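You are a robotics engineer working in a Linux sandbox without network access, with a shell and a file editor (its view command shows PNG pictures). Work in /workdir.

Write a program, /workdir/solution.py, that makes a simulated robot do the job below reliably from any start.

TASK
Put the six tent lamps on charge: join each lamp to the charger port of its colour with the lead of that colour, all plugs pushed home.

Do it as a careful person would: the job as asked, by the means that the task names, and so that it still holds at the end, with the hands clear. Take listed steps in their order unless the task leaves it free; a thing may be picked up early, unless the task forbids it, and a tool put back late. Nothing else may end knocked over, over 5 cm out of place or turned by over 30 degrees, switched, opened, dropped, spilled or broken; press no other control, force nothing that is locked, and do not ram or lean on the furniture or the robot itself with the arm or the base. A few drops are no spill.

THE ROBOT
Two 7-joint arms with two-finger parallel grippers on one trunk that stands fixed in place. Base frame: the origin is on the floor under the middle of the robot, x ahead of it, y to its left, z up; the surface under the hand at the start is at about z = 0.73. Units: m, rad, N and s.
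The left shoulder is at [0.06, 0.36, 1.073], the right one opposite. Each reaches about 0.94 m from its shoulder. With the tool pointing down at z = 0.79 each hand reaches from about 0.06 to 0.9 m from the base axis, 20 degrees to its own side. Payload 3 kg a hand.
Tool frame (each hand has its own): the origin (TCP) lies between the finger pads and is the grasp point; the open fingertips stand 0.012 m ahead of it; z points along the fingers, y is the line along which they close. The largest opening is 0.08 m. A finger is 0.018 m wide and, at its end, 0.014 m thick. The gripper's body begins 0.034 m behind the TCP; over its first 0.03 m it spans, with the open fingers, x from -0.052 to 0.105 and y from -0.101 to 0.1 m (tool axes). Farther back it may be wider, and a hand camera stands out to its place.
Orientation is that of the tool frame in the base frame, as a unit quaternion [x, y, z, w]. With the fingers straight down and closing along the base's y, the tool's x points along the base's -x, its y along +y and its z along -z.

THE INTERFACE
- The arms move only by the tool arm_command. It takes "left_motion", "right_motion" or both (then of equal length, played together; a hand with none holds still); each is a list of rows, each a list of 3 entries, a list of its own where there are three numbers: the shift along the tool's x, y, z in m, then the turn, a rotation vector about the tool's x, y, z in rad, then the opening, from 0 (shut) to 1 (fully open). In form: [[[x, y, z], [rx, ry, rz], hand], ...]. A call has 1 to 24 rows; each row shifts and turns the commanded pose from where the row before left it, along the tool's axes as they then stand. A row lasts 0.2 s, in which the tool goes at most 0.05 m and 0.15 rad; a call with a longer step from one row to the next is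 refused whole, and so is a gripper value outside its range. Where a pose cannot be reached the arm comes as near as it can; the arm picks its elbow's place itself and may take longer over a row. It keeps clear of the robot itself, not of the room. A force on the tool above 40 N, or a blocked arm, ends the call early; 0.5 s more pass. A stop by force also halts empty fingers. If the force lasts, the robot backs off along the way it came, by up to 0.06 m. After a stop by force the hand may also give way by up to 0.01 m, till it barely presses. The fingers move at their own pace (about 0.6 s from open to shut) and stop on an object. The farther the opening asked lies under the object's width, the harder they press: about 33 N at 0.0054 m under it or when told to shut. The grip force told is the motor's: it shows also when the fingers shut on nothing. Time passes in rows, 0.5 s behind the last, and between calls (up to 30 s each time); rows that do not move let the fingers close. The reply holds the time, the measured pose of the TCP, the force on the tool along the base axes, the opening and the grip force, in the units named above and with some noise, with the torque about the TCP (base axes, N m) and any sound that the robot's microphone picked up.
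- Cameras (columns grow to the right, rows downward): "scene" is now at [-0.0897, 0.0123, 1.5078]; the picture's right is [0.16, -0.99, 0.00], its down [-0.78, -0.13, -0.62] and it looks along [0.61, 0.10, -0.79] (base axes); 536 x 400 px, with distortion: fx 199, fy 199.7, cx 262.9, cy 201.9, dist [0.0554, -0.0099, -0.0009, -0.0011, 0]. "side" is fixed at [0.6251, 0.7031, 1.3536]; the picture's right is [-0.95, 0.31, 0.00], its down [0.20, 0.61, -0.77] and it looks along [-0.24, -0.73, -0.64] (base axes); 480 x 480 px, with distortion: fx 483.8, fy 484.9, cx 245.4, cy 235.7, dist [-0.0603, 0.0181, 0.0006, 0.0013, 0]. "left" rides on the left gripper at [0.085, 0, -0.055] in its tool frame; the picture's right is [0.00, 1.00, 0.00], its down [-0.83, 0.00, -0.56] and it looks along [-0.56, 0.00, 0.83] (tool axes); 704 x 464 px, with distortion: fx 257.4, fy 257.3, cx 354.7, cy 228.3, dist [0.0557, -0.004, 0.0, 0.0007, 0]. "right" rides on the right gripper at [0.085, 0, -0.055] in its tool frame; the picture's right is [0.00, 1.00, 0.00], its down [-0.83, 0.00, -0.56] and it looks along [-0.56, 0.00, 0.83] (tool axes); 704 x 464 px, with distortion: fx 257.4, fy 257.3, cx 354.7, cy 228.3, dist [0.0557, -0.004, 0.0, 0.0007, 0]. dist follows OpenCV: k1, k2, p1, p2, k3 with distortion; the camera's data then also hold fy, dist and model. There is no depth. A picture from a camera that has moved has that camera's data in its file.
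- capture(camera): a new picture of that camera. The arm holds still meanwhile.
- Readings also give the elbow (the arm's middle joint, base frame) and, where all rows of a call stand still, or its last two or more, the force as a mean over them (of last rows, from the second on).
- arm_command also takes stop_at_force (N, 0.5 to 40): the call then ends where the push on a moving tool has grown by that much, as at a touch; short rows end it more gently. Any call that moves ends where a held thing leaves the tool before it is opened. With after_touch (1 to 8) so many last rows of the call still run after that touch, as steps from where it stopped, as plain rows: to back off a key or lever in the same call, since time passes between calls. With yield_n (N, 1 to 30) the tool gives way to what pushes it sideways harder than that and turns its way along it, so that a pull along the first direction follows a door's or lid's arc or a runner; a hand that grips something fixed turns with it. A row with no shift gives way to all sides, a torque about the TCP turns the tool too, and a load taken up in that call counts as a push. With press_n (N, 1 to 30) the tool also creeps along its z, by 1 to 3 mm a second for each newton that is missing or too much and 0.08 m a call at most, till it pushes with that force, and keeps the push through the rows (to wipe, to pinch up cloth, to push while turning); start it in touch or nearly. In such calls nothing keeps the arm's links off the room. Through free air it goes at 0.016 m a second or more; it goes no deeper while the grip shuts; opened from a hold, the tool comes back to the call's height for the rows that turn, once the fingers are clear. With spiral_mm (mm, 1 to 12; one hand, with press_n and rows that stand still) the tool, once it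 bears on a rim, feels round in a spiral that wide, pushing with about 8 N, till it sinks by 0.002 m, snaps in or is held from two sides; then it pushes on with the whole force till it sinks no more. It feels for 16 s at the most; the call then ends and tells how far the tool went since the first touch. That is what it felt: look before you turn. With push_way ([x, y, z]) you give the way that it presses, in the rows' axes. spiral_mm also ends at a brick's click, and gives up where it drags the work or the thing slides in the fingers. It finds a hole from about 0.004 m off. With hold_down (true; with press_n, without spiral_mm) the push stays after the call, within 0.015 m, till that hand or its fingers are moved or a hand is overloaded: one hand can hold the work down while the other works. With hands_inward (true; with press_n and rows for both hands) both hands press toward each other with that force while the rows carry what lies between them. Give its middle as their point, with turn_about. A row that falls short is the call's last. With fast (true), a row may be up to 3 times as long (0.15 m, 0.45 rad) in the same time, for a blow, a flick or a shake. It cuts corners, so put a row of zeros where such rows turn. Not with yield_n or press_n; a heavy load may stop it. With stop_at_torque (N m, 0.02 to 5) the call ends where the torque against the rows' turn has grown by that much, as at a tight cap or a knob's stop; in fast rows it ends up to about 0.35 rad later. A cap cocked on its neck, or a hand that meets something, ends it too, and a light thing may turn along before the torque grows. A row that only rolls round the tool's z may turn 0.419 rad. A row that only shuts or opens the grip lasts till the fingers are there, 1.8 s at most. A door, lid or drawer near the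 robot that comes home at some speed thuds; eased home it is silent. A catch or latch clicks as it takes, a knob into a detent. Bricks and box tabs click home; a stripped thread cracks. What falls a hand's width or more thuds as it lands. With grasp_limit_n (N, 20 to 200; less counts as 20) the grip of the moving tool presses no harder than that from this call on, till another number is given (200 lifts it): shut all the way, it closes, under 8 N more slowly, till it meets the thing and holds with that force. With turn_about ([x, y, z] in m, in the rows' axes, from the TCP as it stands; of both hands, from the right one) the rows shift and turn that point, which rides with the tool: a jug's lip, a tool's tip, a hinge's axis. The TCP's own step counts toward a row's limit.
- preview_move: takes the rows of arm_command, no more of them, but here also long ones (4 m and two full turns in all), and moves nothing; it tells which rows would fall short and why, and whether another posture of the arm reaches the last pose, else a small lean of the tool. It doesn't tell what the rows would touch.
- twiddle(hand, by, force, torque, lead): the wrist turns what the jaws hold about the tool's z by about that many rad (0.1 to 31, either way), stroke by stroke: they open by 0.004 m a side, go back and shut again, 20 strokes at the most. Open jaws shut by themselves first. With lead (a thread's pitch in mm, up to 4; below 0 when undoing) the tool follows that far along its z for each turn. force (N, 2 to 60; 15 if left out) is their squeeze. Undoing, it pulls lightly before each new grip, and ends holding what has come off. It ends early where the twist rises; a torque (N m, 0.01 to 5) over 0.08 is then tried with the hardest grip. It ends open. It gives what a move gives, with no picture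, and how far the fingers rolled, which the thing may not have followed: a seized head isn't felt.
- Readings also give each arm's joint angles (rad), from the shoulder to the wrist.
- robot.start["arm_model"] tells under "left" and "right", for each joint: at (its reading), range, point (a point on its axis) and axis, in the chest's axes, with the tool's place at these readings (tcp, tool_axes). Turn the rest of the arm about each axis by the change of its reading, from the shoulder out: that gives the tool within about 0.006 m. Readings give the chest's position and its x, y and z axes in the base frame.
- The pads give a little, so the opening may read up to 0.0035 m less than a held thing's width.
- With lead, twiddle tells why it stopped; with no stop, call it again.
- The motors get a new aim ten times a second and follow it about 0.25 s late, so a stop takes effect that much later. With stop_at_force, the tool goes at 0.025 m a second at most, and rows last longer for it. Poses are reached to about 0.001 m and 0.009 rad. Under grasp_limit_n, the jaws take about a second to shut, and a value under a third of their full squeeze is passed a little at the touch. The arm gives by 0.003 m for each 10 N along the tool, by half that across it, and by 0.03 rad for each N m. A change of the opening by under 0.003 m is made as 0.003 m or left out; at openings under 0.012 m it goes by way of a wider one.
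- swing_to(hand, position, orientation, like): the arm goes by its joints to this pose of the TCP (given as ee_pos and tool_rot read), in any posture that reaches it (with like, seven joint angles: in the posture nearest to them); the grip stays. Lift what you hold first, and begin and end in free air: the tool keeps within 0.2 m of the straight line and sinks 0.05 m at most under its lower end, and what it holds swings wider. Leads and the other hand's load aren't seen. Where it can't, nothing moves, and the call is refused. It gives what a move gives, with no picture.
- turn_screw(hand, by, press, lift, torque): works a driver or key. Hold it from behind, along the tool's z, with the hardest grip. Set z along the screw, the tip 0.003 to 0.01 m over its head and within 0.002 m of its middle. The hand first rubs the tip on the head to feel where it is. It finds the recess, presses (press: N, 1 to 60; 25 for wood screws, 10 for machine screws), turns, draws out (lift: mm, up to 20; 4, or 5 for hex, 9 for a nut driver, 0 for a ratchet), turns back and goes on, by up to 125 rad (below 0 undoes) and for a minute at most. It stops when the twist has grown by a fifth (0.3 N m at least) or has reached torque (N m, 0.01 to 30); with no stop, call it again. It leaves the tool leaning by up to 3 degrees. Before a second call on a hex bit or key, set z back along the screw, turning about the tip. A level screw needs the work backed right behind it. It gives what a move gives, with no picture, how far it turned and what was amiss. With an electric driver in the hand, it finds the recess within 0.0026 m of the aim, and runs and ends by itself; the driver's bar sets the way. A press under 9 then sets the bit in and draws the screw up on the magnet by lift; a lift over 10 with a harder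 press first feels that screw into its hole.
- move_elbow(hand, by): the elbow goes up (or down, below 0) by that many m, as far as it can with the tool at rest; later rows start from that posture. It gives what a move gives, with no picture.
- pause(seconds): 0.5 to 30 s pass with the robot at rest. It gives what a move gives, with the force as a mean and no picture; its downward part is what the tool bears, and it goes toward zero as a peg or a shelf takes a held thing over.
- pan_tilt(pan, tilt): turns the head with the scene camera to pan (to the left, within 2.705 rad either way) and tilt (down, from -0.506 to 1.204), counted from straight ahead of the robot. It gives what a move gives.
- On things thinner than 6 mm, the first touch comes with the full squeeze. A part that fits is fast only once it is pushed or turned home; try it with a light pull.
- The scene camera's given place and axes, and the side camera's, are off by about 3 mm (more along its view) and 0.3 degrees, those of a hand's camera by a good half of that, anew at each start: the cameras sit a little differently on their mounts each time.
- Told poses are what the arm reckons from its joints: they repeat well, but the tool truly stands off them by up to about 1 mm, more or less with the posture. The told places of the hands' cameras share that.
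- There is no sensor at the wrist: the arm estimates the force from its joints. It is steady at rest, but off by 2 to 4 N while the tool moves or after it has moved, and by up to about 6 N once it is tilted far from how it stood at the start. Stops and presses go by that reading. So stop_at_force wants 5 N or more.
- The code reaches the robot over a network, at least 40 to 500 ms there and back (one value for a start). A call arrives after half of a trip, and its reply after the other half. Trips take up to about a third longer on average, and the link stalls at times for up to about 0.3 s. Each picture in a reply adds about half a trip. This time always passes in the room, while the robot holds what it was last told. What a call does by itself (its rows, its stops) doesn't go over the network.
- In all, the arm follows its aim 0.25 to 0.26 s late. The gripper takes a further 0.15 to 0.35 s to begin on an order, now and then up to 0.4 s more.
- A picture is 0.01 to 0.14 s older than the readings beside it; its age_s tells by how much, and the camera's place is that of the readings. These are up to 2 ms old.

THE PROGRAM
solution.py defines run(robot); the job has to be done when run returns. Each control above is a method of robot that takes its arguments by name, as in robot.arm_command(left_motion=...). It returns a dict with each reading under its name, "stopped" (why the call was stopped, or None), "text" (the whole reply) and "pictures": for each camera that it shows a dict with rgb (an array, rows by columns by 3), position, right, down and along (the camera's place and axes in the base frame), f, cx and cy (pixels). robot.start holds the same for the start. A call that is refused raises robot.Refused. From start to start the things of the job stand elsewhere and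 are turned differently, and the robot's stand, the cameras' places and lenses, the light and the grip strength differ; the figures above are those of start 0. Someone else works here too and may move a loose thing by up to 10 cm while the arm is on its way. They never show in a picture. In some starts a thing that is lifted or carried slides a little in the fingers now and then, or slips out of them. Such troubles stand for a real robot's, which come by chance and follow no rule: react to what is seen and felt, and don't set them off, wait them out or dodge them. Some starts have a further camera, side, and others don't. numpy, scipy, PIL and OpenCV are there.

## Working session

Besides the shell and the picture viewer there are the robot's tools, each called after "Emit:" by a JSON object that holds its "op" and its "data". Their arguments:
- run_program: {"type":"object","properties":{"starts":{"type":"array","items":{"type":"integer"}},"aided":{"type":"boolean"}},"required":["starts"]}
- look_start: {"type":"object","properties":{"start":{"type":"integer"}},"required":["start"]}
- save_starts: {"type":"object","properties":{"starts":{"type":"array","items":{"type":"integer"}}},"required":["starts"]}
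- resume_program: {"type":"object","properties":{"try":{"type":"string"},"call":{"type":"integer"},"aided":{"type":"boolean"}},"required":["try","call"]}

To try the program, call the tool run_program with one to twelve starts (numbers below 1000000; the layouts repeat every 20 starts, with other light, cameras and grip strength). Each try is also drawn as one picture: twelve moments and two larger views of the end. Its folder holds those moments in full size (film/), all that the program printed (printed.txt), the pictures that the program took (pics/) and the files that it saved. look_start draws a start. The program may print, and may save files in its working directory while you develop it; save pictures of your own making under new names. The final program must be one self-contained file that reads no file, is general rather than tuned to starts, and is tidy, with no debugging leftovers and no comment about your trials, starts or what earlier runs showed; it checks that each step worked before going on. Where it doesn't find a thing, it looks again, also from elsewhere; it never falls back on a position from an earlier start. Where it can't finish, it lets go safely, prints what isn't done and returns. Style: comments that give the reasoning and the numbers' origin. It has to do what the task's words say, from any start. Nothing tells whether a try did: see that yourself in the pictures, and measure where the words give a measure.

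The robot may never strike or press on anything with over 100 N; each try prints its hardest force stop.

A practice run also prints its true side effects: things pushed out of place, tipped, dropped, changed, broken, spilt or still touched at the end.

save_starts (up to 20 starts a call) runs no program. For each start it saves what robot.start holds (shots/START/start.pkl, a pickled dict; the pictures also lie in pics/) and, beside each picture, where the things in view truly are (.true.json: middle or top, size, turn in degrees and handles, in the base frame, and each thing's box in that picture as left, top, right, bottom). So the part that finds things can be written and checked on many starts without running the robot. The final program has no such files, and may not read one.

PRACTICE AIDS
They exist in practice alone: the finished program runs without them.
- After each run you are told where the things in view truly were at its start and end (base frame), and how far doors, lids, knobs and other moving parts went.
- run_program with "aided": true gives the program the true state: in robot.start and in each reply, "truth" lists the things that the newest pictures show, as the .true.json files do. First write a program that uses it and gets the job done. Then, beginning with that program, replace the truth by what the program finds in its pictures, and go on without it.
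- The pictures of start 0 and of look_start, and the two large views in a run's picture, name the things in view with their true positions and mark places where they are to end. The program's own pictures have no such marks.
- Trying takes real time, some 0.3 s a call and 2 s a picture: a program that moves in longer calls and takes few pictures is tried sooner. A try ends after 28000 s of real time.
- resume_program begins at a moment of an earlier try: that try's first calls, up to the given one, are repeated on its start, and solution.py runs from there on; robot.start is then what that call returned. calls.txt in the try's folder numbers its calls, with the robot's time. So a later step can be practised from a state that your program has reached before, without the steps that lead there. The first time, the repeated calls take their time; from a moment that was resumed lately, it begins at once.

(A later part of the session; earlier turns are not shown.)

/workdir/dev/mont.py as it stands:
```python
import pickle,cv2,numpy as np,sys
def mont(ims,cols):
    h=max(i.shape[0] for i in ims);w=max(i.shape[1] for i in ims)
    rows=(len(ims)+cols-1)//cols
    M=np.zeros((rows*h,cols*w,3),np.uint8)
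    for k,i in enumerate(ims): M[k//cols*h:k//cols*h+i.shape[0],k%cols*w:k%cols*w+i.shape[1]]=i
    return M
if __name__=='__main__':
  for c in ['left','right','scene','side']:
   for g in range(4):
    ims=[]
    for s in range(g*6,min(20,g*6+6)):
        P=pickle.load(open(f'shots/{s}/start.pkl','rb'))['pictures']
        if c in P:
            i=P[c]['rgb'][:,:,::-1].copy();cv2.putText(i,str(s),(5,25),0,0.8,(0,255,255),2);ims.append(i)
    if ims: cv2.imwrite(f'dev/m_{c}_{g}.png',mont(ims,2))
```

```bash
cd /workdir; cat src/g_job.py; cat dev/debug.py
```

```text
# ------------------------------------------------------------------------------------ the job

HOLES = [(kind, colour) for colour in COLOURS for kind in FACE]
PIN = PIN_TIP - BODY
HANG = np.array([0.05, 0.0, -0.455])       # the lower plug's tip, from a level hand that holds the upper one
ROUNDS = 45


class Job:
    def __init__(self, robot):
        self.rig = Rig(robot)
        self.holes, self.filled, self.failures = {}, {}, []
        self.holding = None

    # ---- looking

    def find_row(self):
        """Find the twelve holes and the table, and calibrate the hand cameras on the holes."""
        rig, views, sightings = self.rig, [], []

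        def look_from(middle, apart, height, yaw, pitch):
            rig.move_both({hand: [rig.drawn_in(hand, camera_pose([middle[0], middle[1] + side * apart, height], side * yaw, pitch))]
                           for hand, side in SIDE.items()})
            for hand in SIDE:
                views.append(rig.look(hand))
                sightings.extend((views[-1], key, pixel) for key, pixel in find_holes(views[-1]).items())
            if sightings:
                self.holes, rig.mount = adjust(sightings)
            return [point for (kind, _), point in self.holes.items() if kind == 'port']

        rig.opening = {hand: PLUG_OPENING for hand in SIDE}
        for middle in ((0.6, 0.0), (0.45, 0.1), (0.72, -0.1), (0.72, 0.15), (0.45, -0.15)):
            ports = look_from(middle, 0.2, 1.13, 0, 18 * DEG)
            if len(ports) >= 4:
                break
        else:
            raise Setback('the charger was not found')
        middle = np.mean(ports, axis=0)[:2]
        look_from(middle - [0.01, 0], 0.17, 1.04, 70 * DEG, 30 * DEG)
        for shift in ((-0.06, 0), (-0.11, 0.06), (-0.02, -0.06), (-0.11, -0.06), (-0.02, 0.06)):
            ports = look_from(middle + shift, 0.2, 1.05, 0, 32 * DEG)
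            if len(self.holes) == len(HOLES):
                break
        self.middle = np.mean(ports, axis=0)
        self.outline = table_outline(views, self.middle)
        return views[-2:]

    def blocks(self):
        return row_blocks(self.holes, self.filled)

    def look_down(self, shift=(-0.06, 0.0), apart=0.2):
        """Both hands look straight down from 0.32 m, one on each half of the table."""
        rig = self.rig
        poses = {hand: rig.drawn_in(hand, camera_pose([*(self.middle[:2] + shift + [0, side * apart]), 1.05], 0, 32 * DEG))
                 for hand, side in SIDE.items()}
        rig.move_both({hand: [pose] for hand, pose in poses.items()})
        return [rig.look(hand) for hand in SIDE]

    def table_map(self, views):
        return TableMap(views, self.blocks(), self.outline, Plan(self.middle - [0.34, 0.6, 0], self.middle + [0.3, 0.6, 0]))

    def review_holes(self, views):
        """A hole that shows open has no plug in it, and an open lamp may have been shifted."""
        for view in views:
            for key, pixel in find_holes(view).items():
                point = view.on_plane(pixel, FACE[key[0]])
                off = np.linalg.norm(point - self.holes[key]) if key in self.holes else np.inf
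                log('hole', key, view.hand, ((point - self.holes[key]) * 1000).round(1), key in self.filled) if off > 0.002 or key in self.filled else 0

    # ---- choosing

    def strain(self, hand, pose):
        """A cost for poses near the end of the arm's reach or of the wrist's turn."""
        stretch = self.rig.stretch(hand, pose)
        if stretch > REACH:
            return np.inf
        return ramp(stretch, 0.55, REACH) + 1.5 * ramp(SIDE[hand] * pose[3], 100 * DEG, 140 * DEG)

    def history(self, hand, point):
        """A cost for trying again what has failed at this place."""
        return sum((3 if hand == who else 1.5) for who, where in self.failures if np.linalg.norm((where - point)[:2]) < 0.015)

    def hole_strain(self, hand, key):
        return self.strain(hand, pose_at(self.holes[key] + 0.018 * UP, 0, -45 * DEG))

    def plug_options(self, table, plugs, key):
        for plug, hand in itertools.product(plugs, SIDE):
            beside = table.share(table.leads(), plug.point, plug.yaw, (-0.012, 0.008), (0.0115, 0.025))
            across = table.share(table.leads(without=plug.colour), plug.point, plug.yaw, (-RELIEF, BODY - 0.002), (0, 0.006))
            for lean in LEANS:
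                grasp = plug_grasp(hand, plug.point, plug.yaw, lean)
                gap = room(grasp, self.blocks())
                if gap > CLEARANCE:
                    cost = (self.strain(hand, grasp) + self.hole_strain(hand, key) + self.history(hand, plug.point)
                            + 6 * beside + 10 * across + 2 * (1 - plug.quality) + LEANS[0] - lean + 0.5 * ramp(-gap, -0.025, 0))
                    partner = next((other.point for other in plugs if other is not plug), plug.point)
                    yield cost, self.connect, (hand, plug, lean, partner, key, table)

    def cable_options(self, table, plugs, colour):
        leads, blocks, rated = table.leads(), self.blocks(), []
        for point, yaw in table.cable_points(colour):
            # The shorter end is at least as long as the way to the nearest plug.
            shorter = min((np.linalg.norm(point - plug.point) - RELIEF for plug in plugs), default=0.02)
            for askew in (0, 25 * DEG, -25 * DEG) if shorter > 0.01 else ():
                beside = table.share(leads, point, yaw + askew, (-0.007, 0.007), (0.008, 0.028))
                for hand, turn, pitch in itertools.product(SIDE, (0, np.pi), (-12 * DEG, -21 * DEG)):
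                    grasp = cable_grasp(hand, point, yaw + askew + turn, pitch)
                    cost = (2.5 + self.strain(hand, grasp) + self.history(hand, point) + 8 * beside + 0.5 * abs(askew)
                            + 0.2 * abs(grasp[3]) + 0.5 * abs(pitch) + 0.5 * ramp(-shorter, -0.2, 0))
                    rated.append((cost, hand, point, grasp, CABLE_LENGTH - shorter))
        rated.sort(key=lambda entry: entry[0])
        gaps = ((hand_gap(entry[3], blocks, CABLE_OPENING), entry) for entry in rated if np.isfinite(entry[0]))
        for gap, (cost, hand, point, grasp, length) in itertools.islice((e for e in gaps if e[0] > CLEARANCE), 30):
            yield cost + ramp(-gap, -0.02, 0), self.move_lead, (hand, colour, point, grasp, length, table)

    def next_step(self, table):
        """The cheapest step. A lead that is in its port is finished first, as it lies on top."""
        open_colours = [colour for colour in COLOURS if any((kind, colour) not in self.filled for kind in FACE)
                        and all((kind, colour) in self.holes for kind in FACE)]
        begun = [colour for colour in open_colours if any((kind, colour) in self.filled for kind in FACE)]
        options = []
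        for colour in begun or open_colours:
            plugs = table.plugs(colour, 1 if begun else 2)
            key = ('lamp' if ('port', colour) in self.filled else 'port', colour)
            buried = 0 if begun else min(table.breaks(colour), 3)
            found = list(self.plug_options(table, plugs, key))
            log(' ', colour, 'buried', buried, [(p.point[:2].round(3), round(p.yaw / DEG), round(p.quality, 2)) for p in plugs], [(o[2][0][0], round(o[0], 2)) for o in found])
            if begun:
                if key[0] == 'lamp':
                    partner = plugs[0].point if plugs else self.holes['port', colour]
                    found += [(4.5 + self.hole_strain(hand, ('port', colour)) + self.history(hand, self.holes['port', colour]),
                               self.lay_again, (hand, colour, partner, table)) for hand in SIDE]
            elif min((cost for cost, _, _ in found), default=np.inf) > 2.5:
                found += self.cable_options(table, plugs, colour)
            laying = {hand: 0 if begun else self.free_spot(table, colour, hand).cost for hand in {details[0] for _, _, details in found}}
            options += [(cost + buried + laying[details[0]], step, details) for cost, step, details in found if np.isfinite(cost)]
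        return min(options, key=lambda option: option[0], default=None)

    def free_spot(self, table, colour, hand):
        """A place for this hand to lay a plug, from which either hand can take it to its lamp.

        It lies well to one side of the port: from straight in front, the cable would loop over the
        hand and hang across its own hole."""
        port, blocks = self.holes['port', colour], self.blocks()
        crowd = cv2.GaussianBlur(table.leads(without=colour), (0, 0), 0.018 / table.plan.cell)
        spots = []
        for ahead, aside in itertools.product((0.19, 0.21, 0.23), (0.13, 0.155, 0.18, -0.13, -0.155, -0.18)):
            point, yaw = np.array([port[0] - ahead, port[1] + aside, LYING]), np.arctan2(aside, -ahead)
            taker = min(self.strain(other, plug_grasp(other, point, yaw, LEANS[0])) + self.hole_strain(other, ('lamp', colour))
                        for other in SIDE)
            gap = room(plug_grasp(hand, point, yaw, LEANS[1]), blocks)
            inland, busy = (table.plan.sample(layer, point[None])[0] for layer in (table.inland, crowd))
            cost = (min(taker, 5) + min(self.strain(hand, pose_at(point - HANG + 0.03 * UP)), 3) + 10 * busy + self.history(hand, point)
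                    + ramp(-gap, -0.045, 0) + 2 * ramp(-inland, -0.08, -0.02) + 3 * abs(abs(aside) - 0.16))
            spots.append(Record(cost=cost, point=point, yaw=yaw, side=np.sign(aside)))
        return min(spots, key=lambda spot: spot.cost)

    # ---- moving

    def must(self, done, what):
        if not done:
            raise Setback(what)

    def approach(self, hand, pose, opening):
        """Come down to a pose from above the standing cables, while the other hand makes room."""
        rig, other = self.rig, OTHER[hand]
        rig.opening[hand] = opening
        above = rig.drawn_in(hand, shifted(pose, (TABLE + 0.22 - pose[2]) * UP))
        self.must(rig.move_both({other: [pose_at([0.4, 0.55 * SIDE[other], 1.1], 0, 20 * DEG)], hand: [above, pose]}),
                  'the hand could not get there')

    def close_on(self, hand, grasp, widths):
        """Feel the last 12 mm down, close, and check by the width what the jaws have."""
        rig = self.rig
        self.must(rig.move(hand, backed_off(grasp, 0.013)), 'the hand could not get down')
        rig.move(hand, grasp, step=0.004, stop_at_force=8)
        self.must(np.linalg.norm((rig.pose(hand) - grasp)[:3]) < 0.005, 'something is under the fingers')
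        self.must(widths[0] < rig.grip(hand, 0) < widths[1], 'the jaws closed on the wrong width')
        self.holding = widths

    def carry(self, hand, *way, smooth=False, step=0.045):
        rig = self.rig
        way = [rig.drawn_in(hand, pose) for pose in way]
        done = rig.glide(hand, *way) if smooth else rig.move(hand, *way, step=step)
        self.must(rig.width(hand) > self.holding[0], 'the lead slipped out')
        self.must(done, 'the hand was held up')

    def pick_plug(self, hand, plug, lean):
        """Take a lying plug after a second look from close by."""
        rig = self.rig
        self.approach(hand, backed_off(plug_grasp(hand, plug.point, plug.yaw, lean), 0.065), PLUG_OPENING)
        close = TableMap([rig.look(hand)], self.blocks(), self.outline, Plan(plug.point - 0.06, plug.point + 0.06, 0.0005))
        same = [other for other in close.plugs(plug.colour, 2)
                if np.linalg.norm(other.point - plug.point) < 0.01 and abs(wrapped(other.yaw - plug.yaw)) < 25 * DEG]
        self.must(same, 'the plug is not where it was')
        plug = same[0]
        grasp = plug_grasp(hand, plug.point, plug.yaw, lean)
        grasp[3] = rig.aim[hand][3] + wrapped(grasp[3] - rig.aim[hand][3])
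        self.close_on(hand, grasp, PLUG_WIDTH)
        return hold_of(plug, rig.pose(hand))

    def lay_and_plug(self, hand, colour, hold, partner, table):
        """Lift the held plug till the whole lead hangs free, lay the other one on a clear spot, and plug in."""
        rig, port = self.rig, self.holes['port', colour]
        spot = self.free_spot(table, colour, hand)
        log('spot', spot.point, round(spot.yaw / DEG), round(spot.cost, 2))
        touch = pose_at([*spot.point[:2], TABLE] - HANG)
        self.carry(hand, shifted(rig.aim[hand], 0.1 * UP))
        # Straight up from the other plug, so as not to rake the other leads, but not over the table's edge.
        self.carry(hand, pose_at([max(partner[0] - HANG[0], touch[0] - 0.02), partner[1], touch[2] + 0.03]), smooth=True)
        self.carry(hand, shifted(touch, 0.03 * UP), smooth=True)
        snap('over')
        self.carry(hand, shifted(touch, -0.01 * UP), step=0.004)
        self.carry(hand, shifted(touch, (port - spot.point) * [0.5, 0.4, 0] - 0.15 * UP), step=0.02)
        snap('laid')
        rig.swing_out_elbow(hand)
        self.carry(hand, upright(hold, port + [-0.02, 0.05 * spot.side, 0.075]), step=0.03)
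        self.press_home(hand, ('port', colour), hold, [0, 0.1 * spot.side, 0])

    def lead_round_back(self, hand, colour, hold):
        """Take the second plug over the row, so that the slack falls behind it, clear of the open holes."""
        rig = self.rig
        port, lamp, start = self.holes['port', colour], self.holes['lamp', colour], rig.aim[hand]
        self.carry(hand, shifted(start, 0.1 * UP),
                   pose_at([port[0] - 0.12, (start[1] + port[1]) / 2, TABLE + 0.34]))
        rig.swing_out_elbow(hand)
        between = 0.6 * port + 0.4 * lamp
        self.carry(hand, upright(hold, between + 0.29 * UP), upright(hold, between + [0.11, 0, 0.24]),
                   upright(hold, lamp + [0.1, 0, 0.11]), upright(hold, lamp + 0.09 * UP), step=0.03)
        self.press_home(hand, ('lamp', colour), hold, [0.1, 0, 0.03])

    def press_home(self, hand, key, hold, detour):
        """Stand the held plug in its hole and push till it snaps."""
        rig, hole = self.rig, self.holes[key]
        hover = upright(hold, hole + 0.055 * UP)
        for again in range(3):
            # A cable across the hole would be caught under the plug; the detour drags it away.
            self.carry(hand, *([shifted(hover, 0.03 * UP), shifted(hover, detour)] if again else []), hover, step=0.03)
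            view = rig.look(hand)
            seen = find_holes(view)
            log('hover', key, ((view.on_plane(seen[key], FACE[key[0]]) - self.holes[key]) * 1000).round(1) if key in seen else 'NOT SEEN')
            if key in seen:
                break
        self.carry(hand, upright(hold, hole + 0.012 * UP), step=0.02)
        since = len(rig.sounds)
        rig.move(hand, upright(hold, hole + 0.002 * UP), step=0.004, stop_at_force=8)
        for force in (24, 30):
            rig.play({hand: [rig.aim[hand]] * 3}, press_n=force, spiral_mm=5, push_way=(-UP @ axes(rig.aim[hand])).tolist())
            pose = rig.aim[hand] = rig.pose(hand)
            depth = (hole - pose[:3] - axes(pose) @ hold.tip)[2]
            log('home', key, ((pose[:3] + axes(pose) @ hold.tip - hole) * 1000).round(1), 'tip', (hold.tip * 1000).round(1), rig.heard('snap', since))
            if rig.heard('snap', since) and depth > PIN - (0.004 if key in seen else 0.002):
                break
        else:
            rig.move(hand, shifted(pose, 0.06 * UP), step=0.01)
            raise Setback('the plug did not snap home')
        self.filled[key] = Record(hold=hold, pose=pose)
        self.holding = None
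        rig.grip(hand, 0.024)
        rig.move(hand, shifted(pose, [-0.05, 0, 0.02]))
        rig.look(hand)

    def put_down(self, hand, colour, table):
        rig = self.rig
        spot = self.free_spot(table, colour, hand)
        pose = shifted(plug_grasp(hand, spot.point, spot.yaw, self.hold.lean), 0.003 * UP)
        rig.move(hand, shifted(rig.aim[hand], max(0, TABLE + 0.23 - rig.aim[hand][2]) * UP),
                 shifted(pose, 0.2 * UP), shifted(pose, 0.015 * UP))
        rig.move(hand, pose, step=0.004, stop_at_force=8)

    # ---- steps

    def connect(self, hand, plug, lean, partner, key, table):
        self.at = plug.point
        self.hold = self.pick_plug(hand, plug, lean)
        if key[0] == 'port':
            self.lay_and_plug(hand, plug.colour, self.hold, partner, table)
        else:
            self.lead_round_back(hand, plug.colour, self.hold)

    def lay_again(self, hand, colour, partner, table):
        """The free plug is out of reach: pull the other one out of its port and lay the lead anew."""
        rig, key = self.rig, ('port', colour)
        self.at, self.hold, grasp = self.holes[key], self.filled[key].hold, self.filled[key].pose
        self.approach(hand, pose_at(grasp[:3] + [-0.12, 0, 0.2]), 0.024)
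        rig.swing_out_elbow(hand)
        self.must(rig.move(hand, shifted(grasp, [-0.05, 0, 0.03])), 'the hand could not get there')
        self.close_on(hand, grasp, PLUG_WIDTH)
        del self.filled[key]
        self.carry(hand, shifted(grasp, 0.02 * UP), step=0.005)
        self.lay_and_plug(hand, colour, self.hold, partner, table)

    def move_lead(self, hand, colour, point, grasp, length, table):
        """No plug can be taken where it lies: lift the lead by its cable and lay it out in the open."""
        rig = self.rig
        self.at = point
        spot = self.free_spot(table, colour, hand).point
        self.approach(hand, shifted(grasp, 0.07 * UP), CABLE_OPENING)
        close = TableMap([rig.look(hand)], self.blocks(), self.outline, Plan(point - 0.04, point + 0.04, 0.0005))
        shift = min((other - point for other, _ in close.cable_points(colour)), key=np.linalg.norm, default=UP)
        self.must(np.linalg.norm(shift) < 0.008, 'the cable is not where it was')
        self.close_on(hand, shifted(grasp, shift), CABLE_WIDTH)
        touch = pose_at([*spot[:2], TABLE + length + 0.05], grasp[3])
        self.carry(hand, shifted(rig.aim[hand], 0.12 * UP))
        self.carry(hand, shifted(touch, 0.04 * UP), smooth=True)
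        snap('over')
        self.carry(hand, shifted(touch, -0.02 * UP), step=0.006)
        self.carry(hand, shifted(touch, [0, 0.7 * length * SIDE[hand], -length - 0.02]), step=0.025)
        snap('laid')

    def withdraw(self, hand, colour, table):
        """End a step, however it went: nothing in the jaws, the arm up and in its first posture."""
        rig = self.rig
        if self.holding == PLUG_WIDTH and rig.width(hand) > PLUG_WIDTH[0]:
            self.put_down(hand, colour, table)
        self.holding = None
        if rig.opening[hand] == 0:
            rig.grip(hand, CABLE_OPENING)
        rig.move(hand, rig.drawn_in(hand, shifted(rig.aim[hand], max(0.0, TABLE + 0.28 - rig.aim[hand][2]) * UP)))
        rig.opening[hand] = PLUG_OPENING
        rig.settle(hand, pose_at([self.middle[0] - 0.12, self.middle[1] + 0.22 * SIDE[hand], TABLE + 0.3], 0, 15 * DEG))

    def run(self):
        views = self.find_row()
        for _ in range(ROUNDS):
            self.review_holes(views)
            table = self.table_map(views)
            option = self.next_step(table)
            if option is None:
                break
            cost, step, details = option
            hand, colour = details[0], getattr(details[1], 'colour', details[1])
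            log('STEP', step.__name__, hand, colour, round(cost, 2), 'call', _calls[0])
            try:
                step(*details)
            except Setback as setback:
                log('SETBACK', setback)
                print(f'{colour} lead: {setback}')
                self.failures.append((hand, self.at))
            self.withdraw(hand, colour, table)
            views = self.look_down()
        print('not done:', [key for key in HOLES if key not in self.filled])


def run(robot):
    Job(robot).run()


# ==== development logging (not part of the final program)
import builtins, pickle, time as _time
np.set_printoptions(precision=4, suppress=True, linewidth=200)
_T0 = _time.time()
def log(*a):
    with open('log.txt', 'a') as f: builtins.print(*a, file=f)
def deg(p): return f'[{p[0]:.4f} {p[1]:.4f} {p[2]:.4f} | {p[3]/DEG:.0f} {p[4]/DEG:.0f} {p[5]/DEG:.0f}]'
_play = Rig.play
_calls = [0]; _robot = []; _job = []
SNAPS = False
def _extra(r): return [l[:330] for l in r['text'].split('\n') if not l.startswith(('time', 'left_', 'right_', 'chest', 'head', 'left joints', 'right joints', 'stops'))]
class Spy:
    def __init__(s, r): s._r = r; s.start = r.start; s.Refused = r.Refused; _robot.append(s)
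    def __getattr__(s, n):
        def f(**k):
            _calls[0] += 1
            try: r = getattr(s._r, n)(**k)
            except s.Refused as e:
                log('   REFUSED', n, e); raise
            if n in ('swing_to', 'move_elbow'):
                h = k['hand']; log(f"   #{_calls[0]} t={r['time']:.0f} {n} {h} el{np.round(r[h+'_elbow'],2)} q{np.round(r[h+'_joint angles'],1)}", _extra(r) or '')
            return r
        return f
def snap(name):
    if SNAPS and 'side' in _robot[0].start['pictures']:
        _robot[0].capture(camera='side'); log('   snap', name, _calls[0])
def _logged(self, tracks, **o):
    ok = _play(self, tracks, **o); r = self.reading
    for h in tracks:
        log(f"   #{_calls[0]} t={r['time']:.0f}/{_time.time()-_T0:.0f} {h[0]} {deg(self.pose(h))} e{((self.pose(h)-tracks[h][-1])[:3]*1000).round(1)} F{r[h+'_ft_force']} w{self.width(h)} q{np.round(r[h+'_joint angles'],1)}", {k: v for k, v in o.items() if k != 'push_way'} or '', _extra(r) or '')
    return ok
Rig.play = _logged
_look = Rig.look
def _looked(self, hand):
    v = _look(self, hand); v.number = _calls[0]; log('   look', hand, _calls[0])
    pickle.dump(dict(v.__dict__, rgb=v.rgb.astype(np.uint8), clear=None, mount=self.mount[hand]), open(f'v{_calls[0]:04d}.pkl', 'wb'))
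    return v
Rig.look = _looked
_next = Job.next_step
def _nexted(self, table):
    pickle.dump({k: v for k, v in self.__dict__.items() if k != 'rig'} | dict(mount=self.rig.mount, posture=self.rig.posture), open(f's{_calls[0]:04d}.pkl', 'wb'))
    return _next(self, table)
Job.next_step = _nexted
_run = run
def run(robot): _run(Spy(robot))
```

```bash
cd /workdir; cat dev/lib.py dev/vs.py dev/lg.sh dev/build.sh dev/cams.py; ls runs; ls runs/014_start0 | head -50; bash dev/lg.sh 014_start0 | sed -n 1,200p | cut -c1-230
```

```text
import glob,pickle,sys,os,json
sys.path.insert(0,'/workdir/dev')
for _f in sorted(glob.glob('/workdir/src/[a-y]_*.py')): exec(compile(open(_f).read(),_f,'exec'))
from mont import mont
np.set_printoptions(precision=4,suppress=True,linewidth=200)
def pkview(f):
    p=pickle.load(open(f,'rb'));v=View(p,p['hand'],np.array(p['tcp']),Rotation.from_quat(p['quat']).as_matrix(),p['width']);v.truth=p.get('truth');return v
def save(ims,cols=1,name='a',sc=1):
    ims=[np.clip(i,0,255).astype(np.uint8) for i in ims];ims=[(i[:,:,::-1] if i.ndim==3 else np.dstack([i]*3)) for i in ims]
    m=mont(ims,cols)
    if sc!=1: m=cv2.resize(m,None,fx=sc,fy=sc,interpolation=cv2.INTER_AREA if sc<1 else cv2.INTER_CUBIC)
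    cv2.imwrite(f'/workdir/dev/{name}.png',m)
RUNS=sorted(glob.glob('/workdir/runs/008_*'),key=lambda s:int(s.split('start')[1]))
def truth_plugs(run):
    s=int(run.split('start')[1].split('/')[0])%20;T={}
    for c in ['scene','left','right','side']:
        for t in json.load(open(f'/workdir/shots/{s}/pics/000_{c}.true.json'))['things']:
            if 'plug' in t['name']: T[tuple(t['centre'])]=t['name'].split()[0]
    return [(c,np.array(p)) for p,c in T.items()]
def log(*a): print(*a)
import pickle,cv2,sys,glob
from mont import mont
# vs.py cols scale [crop] run:n,n,n ...
cols,sc=int(sys.argv[1]),float(sys.argv[2]);ims=[];crop=None
for a in sys.argv[3:]:
    if ':' not in a: crop=None if a=='-' else list(map(int,a.split(',')));continue
    r,ns=a.split(':');d=glob.glob(f'/workdir/runs/{r}')[0] if 'start' in r else glob.glob(f'/workdir/runs/{r}_*')[0]
    al=sorted(int(f[-8:-4]) for f in glob.glob(d+'/v0*.pkl'))
    for t in ns.split(','):
        for n in ([k for k in al if int(t.split('-')[0])<=k<=int(t.split('-')[1])] if '-' in t else [int(t)]):
            i=pickle.load(open(f'{d}/v{n:04d}.pkl','rb'))['rgb'][:,:,::-1]
            if crop: i=i[crop[1]:crop[3],crop[0]:crop[2]]
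            i=cv2.resize(i,None,fx=sc,fy=sc,interpolation=cv2.INTER_AREA if sc<1 else cv2.INTER_CUBIC);cv2.putText(i,f'{r.split("start")[-1]}:{n}',(3,14),0,0.5,(255,0,255),1);ims.append(i)
cv2.imwrite('/workdir/dev/a.png',mont(ims,cols));print(len(ims))
# usage: lg.sh RUN [grep pattern]
for d in /workdir/runs/$1*; do echo "== $(basename $d)"; sed 's/np.float64//g; s/array//g' $d/log.txt | grep -E "${2:-STEP|SETBACK|home|hover|hole|REFUSED|out of reach}" | cut -c1-${3:-200}; done
cd /workdir; cat src/[a-y]_*.py dev/debug.py > solution.py; for l in "$@"; do echo "$l" >> solution.py; done; python3 -m py_compile solution.py && rm -rf __pycache__
import sys,glob,cv2,os
from mont import mont
# cams.py RUNGLOB pattern cols scale [slice] [crop x0,y0,x1,y1]
run=glob.glob('/workdir/runs/'+sys.argv[1]+'*')[0]
fs=[f for f in sorted(glob.glob(run+'/pics/*'+sys.argv[2]+'*.png')) if '/000_' not in f]
if len(sys.argv)>5:
    fs=[f for a in sys.argv[5].split(',') for f in (fs[slice(*[int(x) if x else None for x in a.split(':')])] if ':' in a else [g for g in fs if int(os.path.basename(g).split('_')[0])==int(a)])]
ims=[];sc=float(sys.argv[4])
for f in fs:
    i=cv2.imread(f)
    if len(sys.argv)>6: x0,y0,x1,y1=map(int,sys.argv[6].split(','));i=i[y0:y1,x0:x1]
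    i=cv2.resize(i,None,fx=sc,fy=sc,interpolation=cv2.INTER_AREA);cv2.putText(i,os.path.basename(f)[:-4],(3,14),0,0.5,(255,0,255),1);ims.append(i)
cv2.imwrite('/workdir/dev/a.png',mont(ims,int(sys.argv[3])));print(len(fs))
002_start0
003_start0
004_start0
005_start0
005_start20
006_start0
007_start0
008_start1
008_start10
008_start11
008_start12
008_start18
008_start19
008_start2
008_start3
008_start4
008_start5
008_start6
008_start9
009_start0
010_start0
011_start0
012_start2
013_start0
014_start0
014_start1
014_start2
014_start5
calls.txt
film
film.png
log.txt
pics
printed.txt
s0009.pkl
s0035.pkl
s0056.pkl
s0082.pkl
s0091.pkl
s0118.pkl
s0144.pkl
s0171.pkl
s0198.pkl
s0225.pkl
s0252.pkl
s0278.pkl
s0305.pkl
s0316.pkl
s0343.pkl
s0370.pkl
s0397.pkl
s0424.pkl
s0451.pkl
s0478.pkl
solution.py
v0002.pkl
v0003.pkl
v0005.pkl
v0006.pkl
v0008.pkl
v0009.pkl
v0011.pkl
v0024.pkl
v0030.pkl
v0034.pkl
v0035.pkl
v0037.pkl
v0045.pkl
v0051.pkl
v0055.pkl
v0056.pkl
v0058.pkl
v0071.pkl
v0077.pkl
v0081.pkl
v0082.pkl
v0084.pkl
v0090.pkl
== 014_start0
STEP connect left green 0.7 call 9
hover ('port', 'green') [3.6 0.5 0. ]
home ('port', 'green') [ 0.2  0.9 -8.1] tip [13.2 -0.  25.6] True
STEP connect left green 0.28 call 35
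hover ('lamp', 'green') [2.4 0.2 0. ]
home ('lamp', 'green') [  0.2   0.  -10.9] tip [12.   0.  25.2] True
STEP connect left yellow 1.18 call 56
hover ('port', 'yellow') [4.1 0.1 0. ]
home ('port', 'yellow') [ 0.2  0.8 -9.3] tip [12.5 -0.  25.9] True
STEP connect left yellow 0.37 call 82
SETBACK something is under the fingers
STEP connect left yellow 3.42 call 91
hover ('lamp', 'yellow') NOT SEEN
hover ('lamp', 'yellow') NOT SEEN
hover ('lamp', 'yellow') NOT SEEN
home ('lamp', 'yellow') [ 1.1  5.5 -2.9] tip [15.9  0.  26. ] False
home ('lamp', 'yellow') [-3.2  5.3 -2.4] tip [15.9  0.  26. ] False
SETBACK the plug did not snap home
STEP lay_again left yellow 4.5 call 118
   #120 t=262 move_elbow left el[0.04 0.16 1.33] q[-1.1 -0.7  1.5  2.2  0.7  1.1  0.1] ['left hand out of reach, approached as far as the arm can: row 1']
hover ('port', 'yellow') [3.7 0.3 0. ]
home ('port', 'yellow') [ 0.8  0.9 -8.3] tip [12.5 -0.  25.9] True
STEP connect left yellow 0.32 call 144
hover ('lamp', 'yellow') NOT SEEN
hover ('lamp', 'yellow') NOT SEEN
hover ('lamp', 'yellow') NOT SEEN
   #161 t=351/712 l [0.6210 0.3383 0.7997 | 0 -55 0] e[  0.6  -0.8 -53.4] F[0.2, 1.0, 3.0] w0.0124 q[-1.7 -1.3  2.   2.3  2.9  0.7 -1.7] {'press_n': 24, 'spiral_mm': 5} ['left hand out of reach, appro
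home ('lamp', 'yellow') [  0.5  -0.8 -51.4] tip [16.5  0.  23.6] False
   #162 t=364/736 l [0.6223 0.3380 0.7996 | 0 -55 0] e[ 1.3 -0.3 -0.1] F[-0.1, 2.0, 1.9] w0.0124 q[-1.6 -1.6  2.   2.3  2.9  0.8 -1.4] {'press_n': 30, 'spiral_mm': 5} ['left hand out of reach, approac
home ('lamp', 'yellow') [  1.9  -1.1 -51.5] tip [16.5  0.  23.6] False
SETBACK the plug did not snap home
STEP connect left yellow 0.27 call 171
hover ('lamp', 'yellow') NOT SEEN
hover ('lamp', 'yellow') NOT SEEN
hover ('lamp', 'yellow') NOT SEEN
home ('lamp', 'yellow') [ -2.8  -0.3 -77.3] tip [12.5 -0.  25.8] False
home ('lamp', 'yellow') [ -5.2  -5.7 -85.5] tip [12.5 -0.  25.8] False
SETBACK the plug did not snap home
STEP connect left yellow 0.4 call 198
hover ('lamp', 'yellow') NOT SEEN
hover ('lamp', 'yellow') NOT SEEN
hover ('lamp', 'yellow') NOT SEEN
home ('lamp', 'yellow') [ -2.1  -0.4 -76.8] tip [12.7  0.  26.5] False
home ('lamp', 'yellow') [ -4.    3.3 -87. ] tip [12.7  0.  26.5] False
SETBACK the plug did not snap home
STEP connect left yellow 0.39 call 225
hover ('lamp', 'yellow') NOT SEEN
hover ('lamp', 'yellow') NOT SEEN
hover ('lamp', 'yellow') NOT SEEN
home ('lamp', 'yellow') [ -2.6  -0.3 -78.1] tip [12.   0.  25.7] False
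home ('lamp', 'yellow') [ -5.8  -5.3 -83.7] tip [12.   0.  25.7] False
SETBACK the plug did not snap home
STEP connect left yellow 1.28 call 252
hover ('lamp', 'yellow') NOT SEEN
hover ('lamp', 'yellow') NOT SEEN
hover ('lamp', 'yellow') NOT SEEN
home ('lamp', 'yellow') [ -1.5   0.4 -76.7] tip [11.8 -0.  26.1] False
home ('lamp', 'yellow') [ -4.3   4.2 -86.6] tip [11.8 -0.  26.1] False
SETBACK the plug did not snap home
STEP connect left yellow 0.27 call 278
hover ('lamp', 'yellow') NOT SEEN
hover ('lamp', 'yellow') NOT SEEN
hover ('lamp', 'yellow') NOT SEEN
home ('lamp', 'yellow') [  0.1   0.1 -76.8] tip [11.1 -0.  26.8] False
home ('lamp', 'yellow') [ -0.2  -7.3 -87.3] tip [11.1 -0.  26.8] False
SETBACK the plug did not snap home
STEP connect left yellow 0.26 call 305
SETBACK the jaws closed on the wrong width
STEP connect left yellow 3.3 call 316
hover ('lamp', 'yellow') NOT SEEN
hover ('lamp', 'yellow') NOT SEEN
hover ('lamp', 'yellow') NOT SEEN
home ('lamp', 'yellow') [ -1.3  -0.7 -79.1] tip [11.9 -0.  26.8] False
home ('lamp', 'yellow') [ -4.2  -5.9 -86. ] tip [11.9 -0.  26.8] False
SETBACK the plug did not snap home
STEP connect left yellow 3.32 call 343
hover ('lamp', 'yellow') NOT SEEN
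hover ('lamp', 'yellow') NOT SEEN
hover ('lamp', 'yellow') NOT SEEN
home ('lamp', 'yellow') [ -1.9  -0.7 -77.6] tip [12.1  0.  25.7] False
home ('lamp', 'yellow') [  2.2  -5.  -86.8] tip [12.1  0.  25.7] False
SETBACK the plug did not snap home
STEP connect left yellow 0.27 call 370
hover ('lamp', 'yellow') NOT SEEN
hover ('lamp', 'yellow') NOT SEEN
hover ('lamp', 'yellow') NOT SEEN
home ('lamp', 'yellow') [ -0.8   0.1 -77.6] tip [11.8  0.  27.4] False
home ('lamp', 'yellow') [ -2.5  -5.5 -87.3] tip [11.8  0.  27.4] False
SETBACK the plug did not snap home
STEP connect left yellow 1.34 call 397
hover ('lamp', 'yellow') NOT SEEN
hover ('lamp', 'yellow') NOT SEEN
hover ('lamp', 'yellow') NOT SEEN
home ('lamp', 'yellow') [ -1.3   0.7 -76.7] tip [12.8  0.  26.7] False
home ('lamp', 'yellow') [ -1.3   1.2 -87.2] tip [12.8  0.  26.7] False
SETBACK the plug did not snap home
STEP connect left yellow 0.48 call 424
hover ('lamp', 'yellow') NOT SEEN
hover ('lamp', 'yellow') NOT SEEN
hover ('lamp', 'yellow') NOT SEEN
home ('lamp', 'yellow') [ -1.3  -0.5 -77.3] tip [11.9  0.  26.3] False
home ('lamp', 'yellow') [ -4.8  -5.9 -82.8] tip [11.9  0.  26.3] False
SETBACK the plug did not snap home
STEP connect left yellow 0.3 call 451
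hover ('lamp', 'yellow') NOT SEEN
hover ('lamp', 'yellow') NOT SEEN
hover ('lamp', 'yellow') NOT SEEN
home ('lamp', 'yellow') [ -2.8  -0.2 -78.2] tip [12.2  0.  25.8] False
home ('lamp', 'yellow') [ -6.6   3.8 -88.5] tip [12.2  0.  25.8] False
SETBACK the plug did not snap home
STEP connect left yellow 0.43 call 478
hover ('lamp', 'yellow') NOT SEEN
hover ('lamp', 'yellow') NOT SEEN
hover ('lamp', 'yellow') NOT SEEN
home ('lamp', 'yellow') [ -1.8  -0.3 -77.3] tip [12.5 -0.  26.6] False
home ('lamp', 'yellow') [  3.2  -2.8 -85. ] tip [12.5 -0.  26.6] False
SETBACK the plug did not snap home
```

```bash
cd /workdir; sed -n '/STEP connect left yellow 0.37/,/STEP lay_again/p' runs/014_start0/log.txt | cut -c1-420; cd dev; python3 vs.py 3 0.9 014_start0:24,45,71,93,101-118
```

```text
STEP connect left yellow 0.37 call 82
   #83 t=162/297 r [0.3999 -0.5487 1.0998 | 0 20 0] e[-0.1  1.3 -0.2] F[0.5, -3.4, -1.6] w0.0199 q[-0.2 -0.3 -0.2  2.3 -0.2  1.5 -0.3]  
   #83 t=162/297 l [0.4844 0.2171 0.8086 | -10 35 0] e[-0.2 -0.   0.5] F[1.3, 1.3, -1.6] w0.0204 q[0.2 0.5 0.1 2.1 0.  1.2 0.1]  
   look left 84
   #85 t=164/300 l [0.4618 0.2231 0.7584 | -9 35 0] e[-0.3  0.3 -0. ] F[1.6, 1.8, -1.7] w0.0204 q[0.2 0.6 0.1 2.2 0.1 1.  0.1]  
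   #86 t=165/303 l [0.4591 0.2227 0.7522 | -9 35 0] e[ 2.9 -1.   6.2] F[0.5, 2.2, -1.3] w0.0204 q[0.2 0.6 0.1 2.2 0.1 1.  0.1] {'stop_at_force': 8} ["stopped in row 4 (left hand): the force on the tool changed by as much as was asked; the commanded pose now lies on the row's line, as far along as the tool got"]
SETBACK something is under the fingers
   #87 t=167/306 l [0.4592 0.2245 1.0093 | -9 35 0] e[ 0.1  1.8 -0.7] F[0.1, 1.9, -2.7] w0.0204 q[0.2 0.1 0.1 2.1 0.1 1.6 0.1]  
   #88 t=168 swing_to left el[0.12 0.36 1.39] q[ 0.1 -0.1 -0.   2.2  0.   1.2  0.1] 
   #89 t=172/310 l [0.6158 0.2920 0.9581 | -0 32 -0] e[-0.  -1.1 -0.2] F[0.7, 2.4, -1.7] w0.0204 q[ 0.1  0.5 -0.   1.6  0.1  1.6  0.1]  
   #89 t=172/310 r [0.6151 -0.1069 0.9632 | 0 32 1] e[-0.7  0.   4.9] F[2.1, -4.4, -2.2] w0.0199 q[0.2 0.6 0.2 1.4 0.1 1.6 0.4]  
   look left 90
   look right 91
  yellow buried 0 [(array([0.452, 0.224]), 169, np.float64(0.93))] [('l', np.float64(3.42)), ('r', np.float64(inf))]
STEP connect left yellow 3.42 call 91
   #92 t=177/316 r [0.3997 -0.5498 1.0997 | 0 20 1] e[-0.3  0.2 -0.3] F[2.3, -2.7, -1.2] w0.0199 q[-0.2 -0.3 -0.2  2.3 -0.2  1.5 -0.4]  
   #92 t=177/316 l [0.4846 0.2174 0.8083 | -11 35 -0] e[-0.3  0.1  0.2] F[1.4, 2.5, -1.9] w0.0204 q[0.2 0.5 0.1 2.1 0.  1.2 0.1]  
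   look left 93
   #94 t=179/319 l [0.4626 0.2232 0.7587 | -10 35 0] e[ 0.1 -0.1  0.3] F[1.4, 2.1, -1.0] w0.0204 q[0.2 0.6 0.1 2.2 0.  1.  0.1]  
   #95 t=180/322 l [0.4574 0.2239 0.7486 | -10 35 -0] e[ 0.8 -0.4  2.6] F[0.7, 2.0, -0.7] w0.0204 q[0.2 0.6 0.1 2.2 0.  1.  0.1] {'stop_at_force': 8} ["stopped in row 4 (left hand): the force on the tool changed by as much as was asked; the commanded pose now lies on the row's line, as far along as the tool got"]
   #96 t=182/326 l [0.4575 0.2239 0.7486 | -10 35 0] e[0.1 0.  0. ] F[0.9, 2.0, -0.8] w0.0124 q[0.2 0.6 0.1 2.2 0.  1.  0.1]  
   #97 t=184/334 l [0.5119 0.1490 1.0710 | 0 -0 -0] e[-0.5 -0.5  1. ] F[0.1, 1.8, -0.8] w0.0124 q[ 0.3 -0.1  0.2  2.2  0.   1.   0.4]  
   #98 t=187 move_elbow left el[0.03 0.14 1.31] q[-1.1 -0.8  1.3  2.2  0.8  1.3 -0.1] 
   #99 t=192/356 l [0.6180 0.3401 0.9421 | 0 -55 0] e[-0.1  1.   0.2] F[0.9, 1.4, 2.8] w0.0124 q[-1.6 -1.   1.7  2.4  2.5  0.6 -1.6]  
   #100 t=193/360 l [0.6181 0.3397 0.9076 | 0 -55 0] e[-0.   0.6  0.7] F[-1.3, 1.0, 3.6] w0.0124 q[-1.6 -1.1  1.8  2.4  2.6  0.6 -1.7]  
   look left 101
hover ('lamp', 'yellow') NOT SEEN
   #102 t=196/372 l [0.6179 0.3401 0.9071 | 0 -55 0] e[-0.2  1.   0.2] F[0.0, 1.1, 2.0] w0.0124 q[-1.6 -1.1  1.8  2.4  2.6  0.6 -1.7]  
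   look left 103
hover ('lamp', 'yellow') NOT SEEN
   #104 t=199/382 l [0.6185 0.3405 0.9074 | 0 -55 0] e[0.4 1.4 0.5] F[0.7, 1.6, 2.8] w0.0124 q[-1.6 -1.   1.8  2.4  2.6  0.6 -1.7]  
   look left 105
hover ('lamp', 'yellow') NOT SEEN
   #106 t=200/388 l [0.6178 0.3397 0.8647 | 0 -55 -0] e[-0.3  0.6  0.8] F[-0.4, 0.8, 4.1] w0.0124 q[-1.7 -1.1  1.9  2.4  2.7  0.7 -1.7]  
   #107 t=202/391 l [0.6179 0.3400 0.8552 | 0 -55 -0] e[-0.2  0.9  1.3] F[-0.8, 1.2, 2.6] w0.0124 q[-1.7 -1.1  1.9  2.4  2.8  0.7 -1.7] {'stop_at_force': 8} 
   #108 t=219/429 l [0.6179 0.3449 0.8484 | 0 -58 -1] e[-0.2  5.8 -5.5] F[-2.0, -1.3, 12.3] w0.0124 q[-1.7 -1.2  1.9  2.4  2.8  0.7 -1.7] {'press_n': 24, 'spiral_mm': 5} ['the left tool went since the first touch: [0.0007, 0.0048, -0.0017]']
home ('lamp', 'yellow') [ 1.1  5.5 -2.9] tip [15.9  0.  26. ] False
   #109 t=236/467 l [0.6135 0.3439 0.8489 | 3 -58 -1] e[-4.4 -1.   0.5] F[1.7, -3.1, 12.9] w0.0124 q[-1.6 -1.2  1.9  2.4  2.9  0.7 -1.7] {'press_n': 30, 'spiral_mm': 5} ['the left tool went since the first touch: [-0.0048, -0.0011, 0.0005]']
home ('lamp', 'yellow') [-3.2  5.3 -2.4] tip [15.9  0.  26. ] False
   #110 t=238/471 l [0.6130 0.3470 0.9058 | 4 -58 -0] e[-0.5  3.1 -3.1] F[-0.1, 2.0, -0.6] w0.0124 q[-1.6 -1.1  1.8  2.4  2.7  0.6 -1.6]  
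SETBACK the plug did not snap home
   #111 t=243/483 l [0.4247 0.2299 0.7618 | -36 35 -0] e[-0.9  2.2 -2.2] F[1.4, 2.0, -1.2] w0.0124 q[-1.6 -1.   2.1  2.2  0.8  1.2 -0.8]  ['heard: thud']
   #112 t=244/488 l [0.4251 0.2304 0.7479 | -36 35 -0] e[-0.5  2.7 -1.1] F[0.2, 2.6, 0.5] w0.0124 q[-1.6 -1.   2.1  2.2  0.8  1.2 -0.8] {'stop_at_force': 8} ["stopped in row 4 (left hand): the force on the tool changed by as much as was asked; the commanded pose now lies on the row's line, as far along as the tool got"]
   #113 t=246/491 l [0.4253 0.2297 0.7480 | -36 35 -0] e[ 0.2 -0.7  0.1] F[0.2, 2.6, -0.8] w0.0262 q[-1.6 -1.   2.1  2.2  0.8  1.2 -0.8]  
   #114 t=247/493 l [0.4250 0.2297 1.0103 | -36 35 -0] e[-0.1 -0.7  0.3] F[2.2, 2.1, -2.4] w0.0262 q[-1.2 -0.8  1.5  2.2  0.4  1.6 -0.8]  
   #115 t=251 swing_to left el[0.12 0.36 1.39] q[ 0.1 -0.1 -0.   2.2  0.   1.3  0.1] 
   #116 t=254/499 l [0.6157 0.2918 0.9586 | -0 32 0] e[-0.1 -1.3  0.3] F[1.2, 1.0, -1.4] w0.0204 q[0.1 0.5 0.  1.6 0.1 1.6 0.1]  
   #116 t=254/499 r [0.6139 -0.1050 0.9629 | 0 32 1] e[-1.9  1.9  4.6] F[2.3, -4.0, -1.8] w0.0199 q[0.2 0.6 0.2 1.4 0.1 1.6 0.4]  
   look left 117
   look right 118
  yellow buried 0 [(array([0.443, 0.233]), -177, np.float64(0.93))] [('l', np.float64(6.37)), ('r', np.float64(inf))]
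STEP lay_again left yellow 4.5 call 118
9
```

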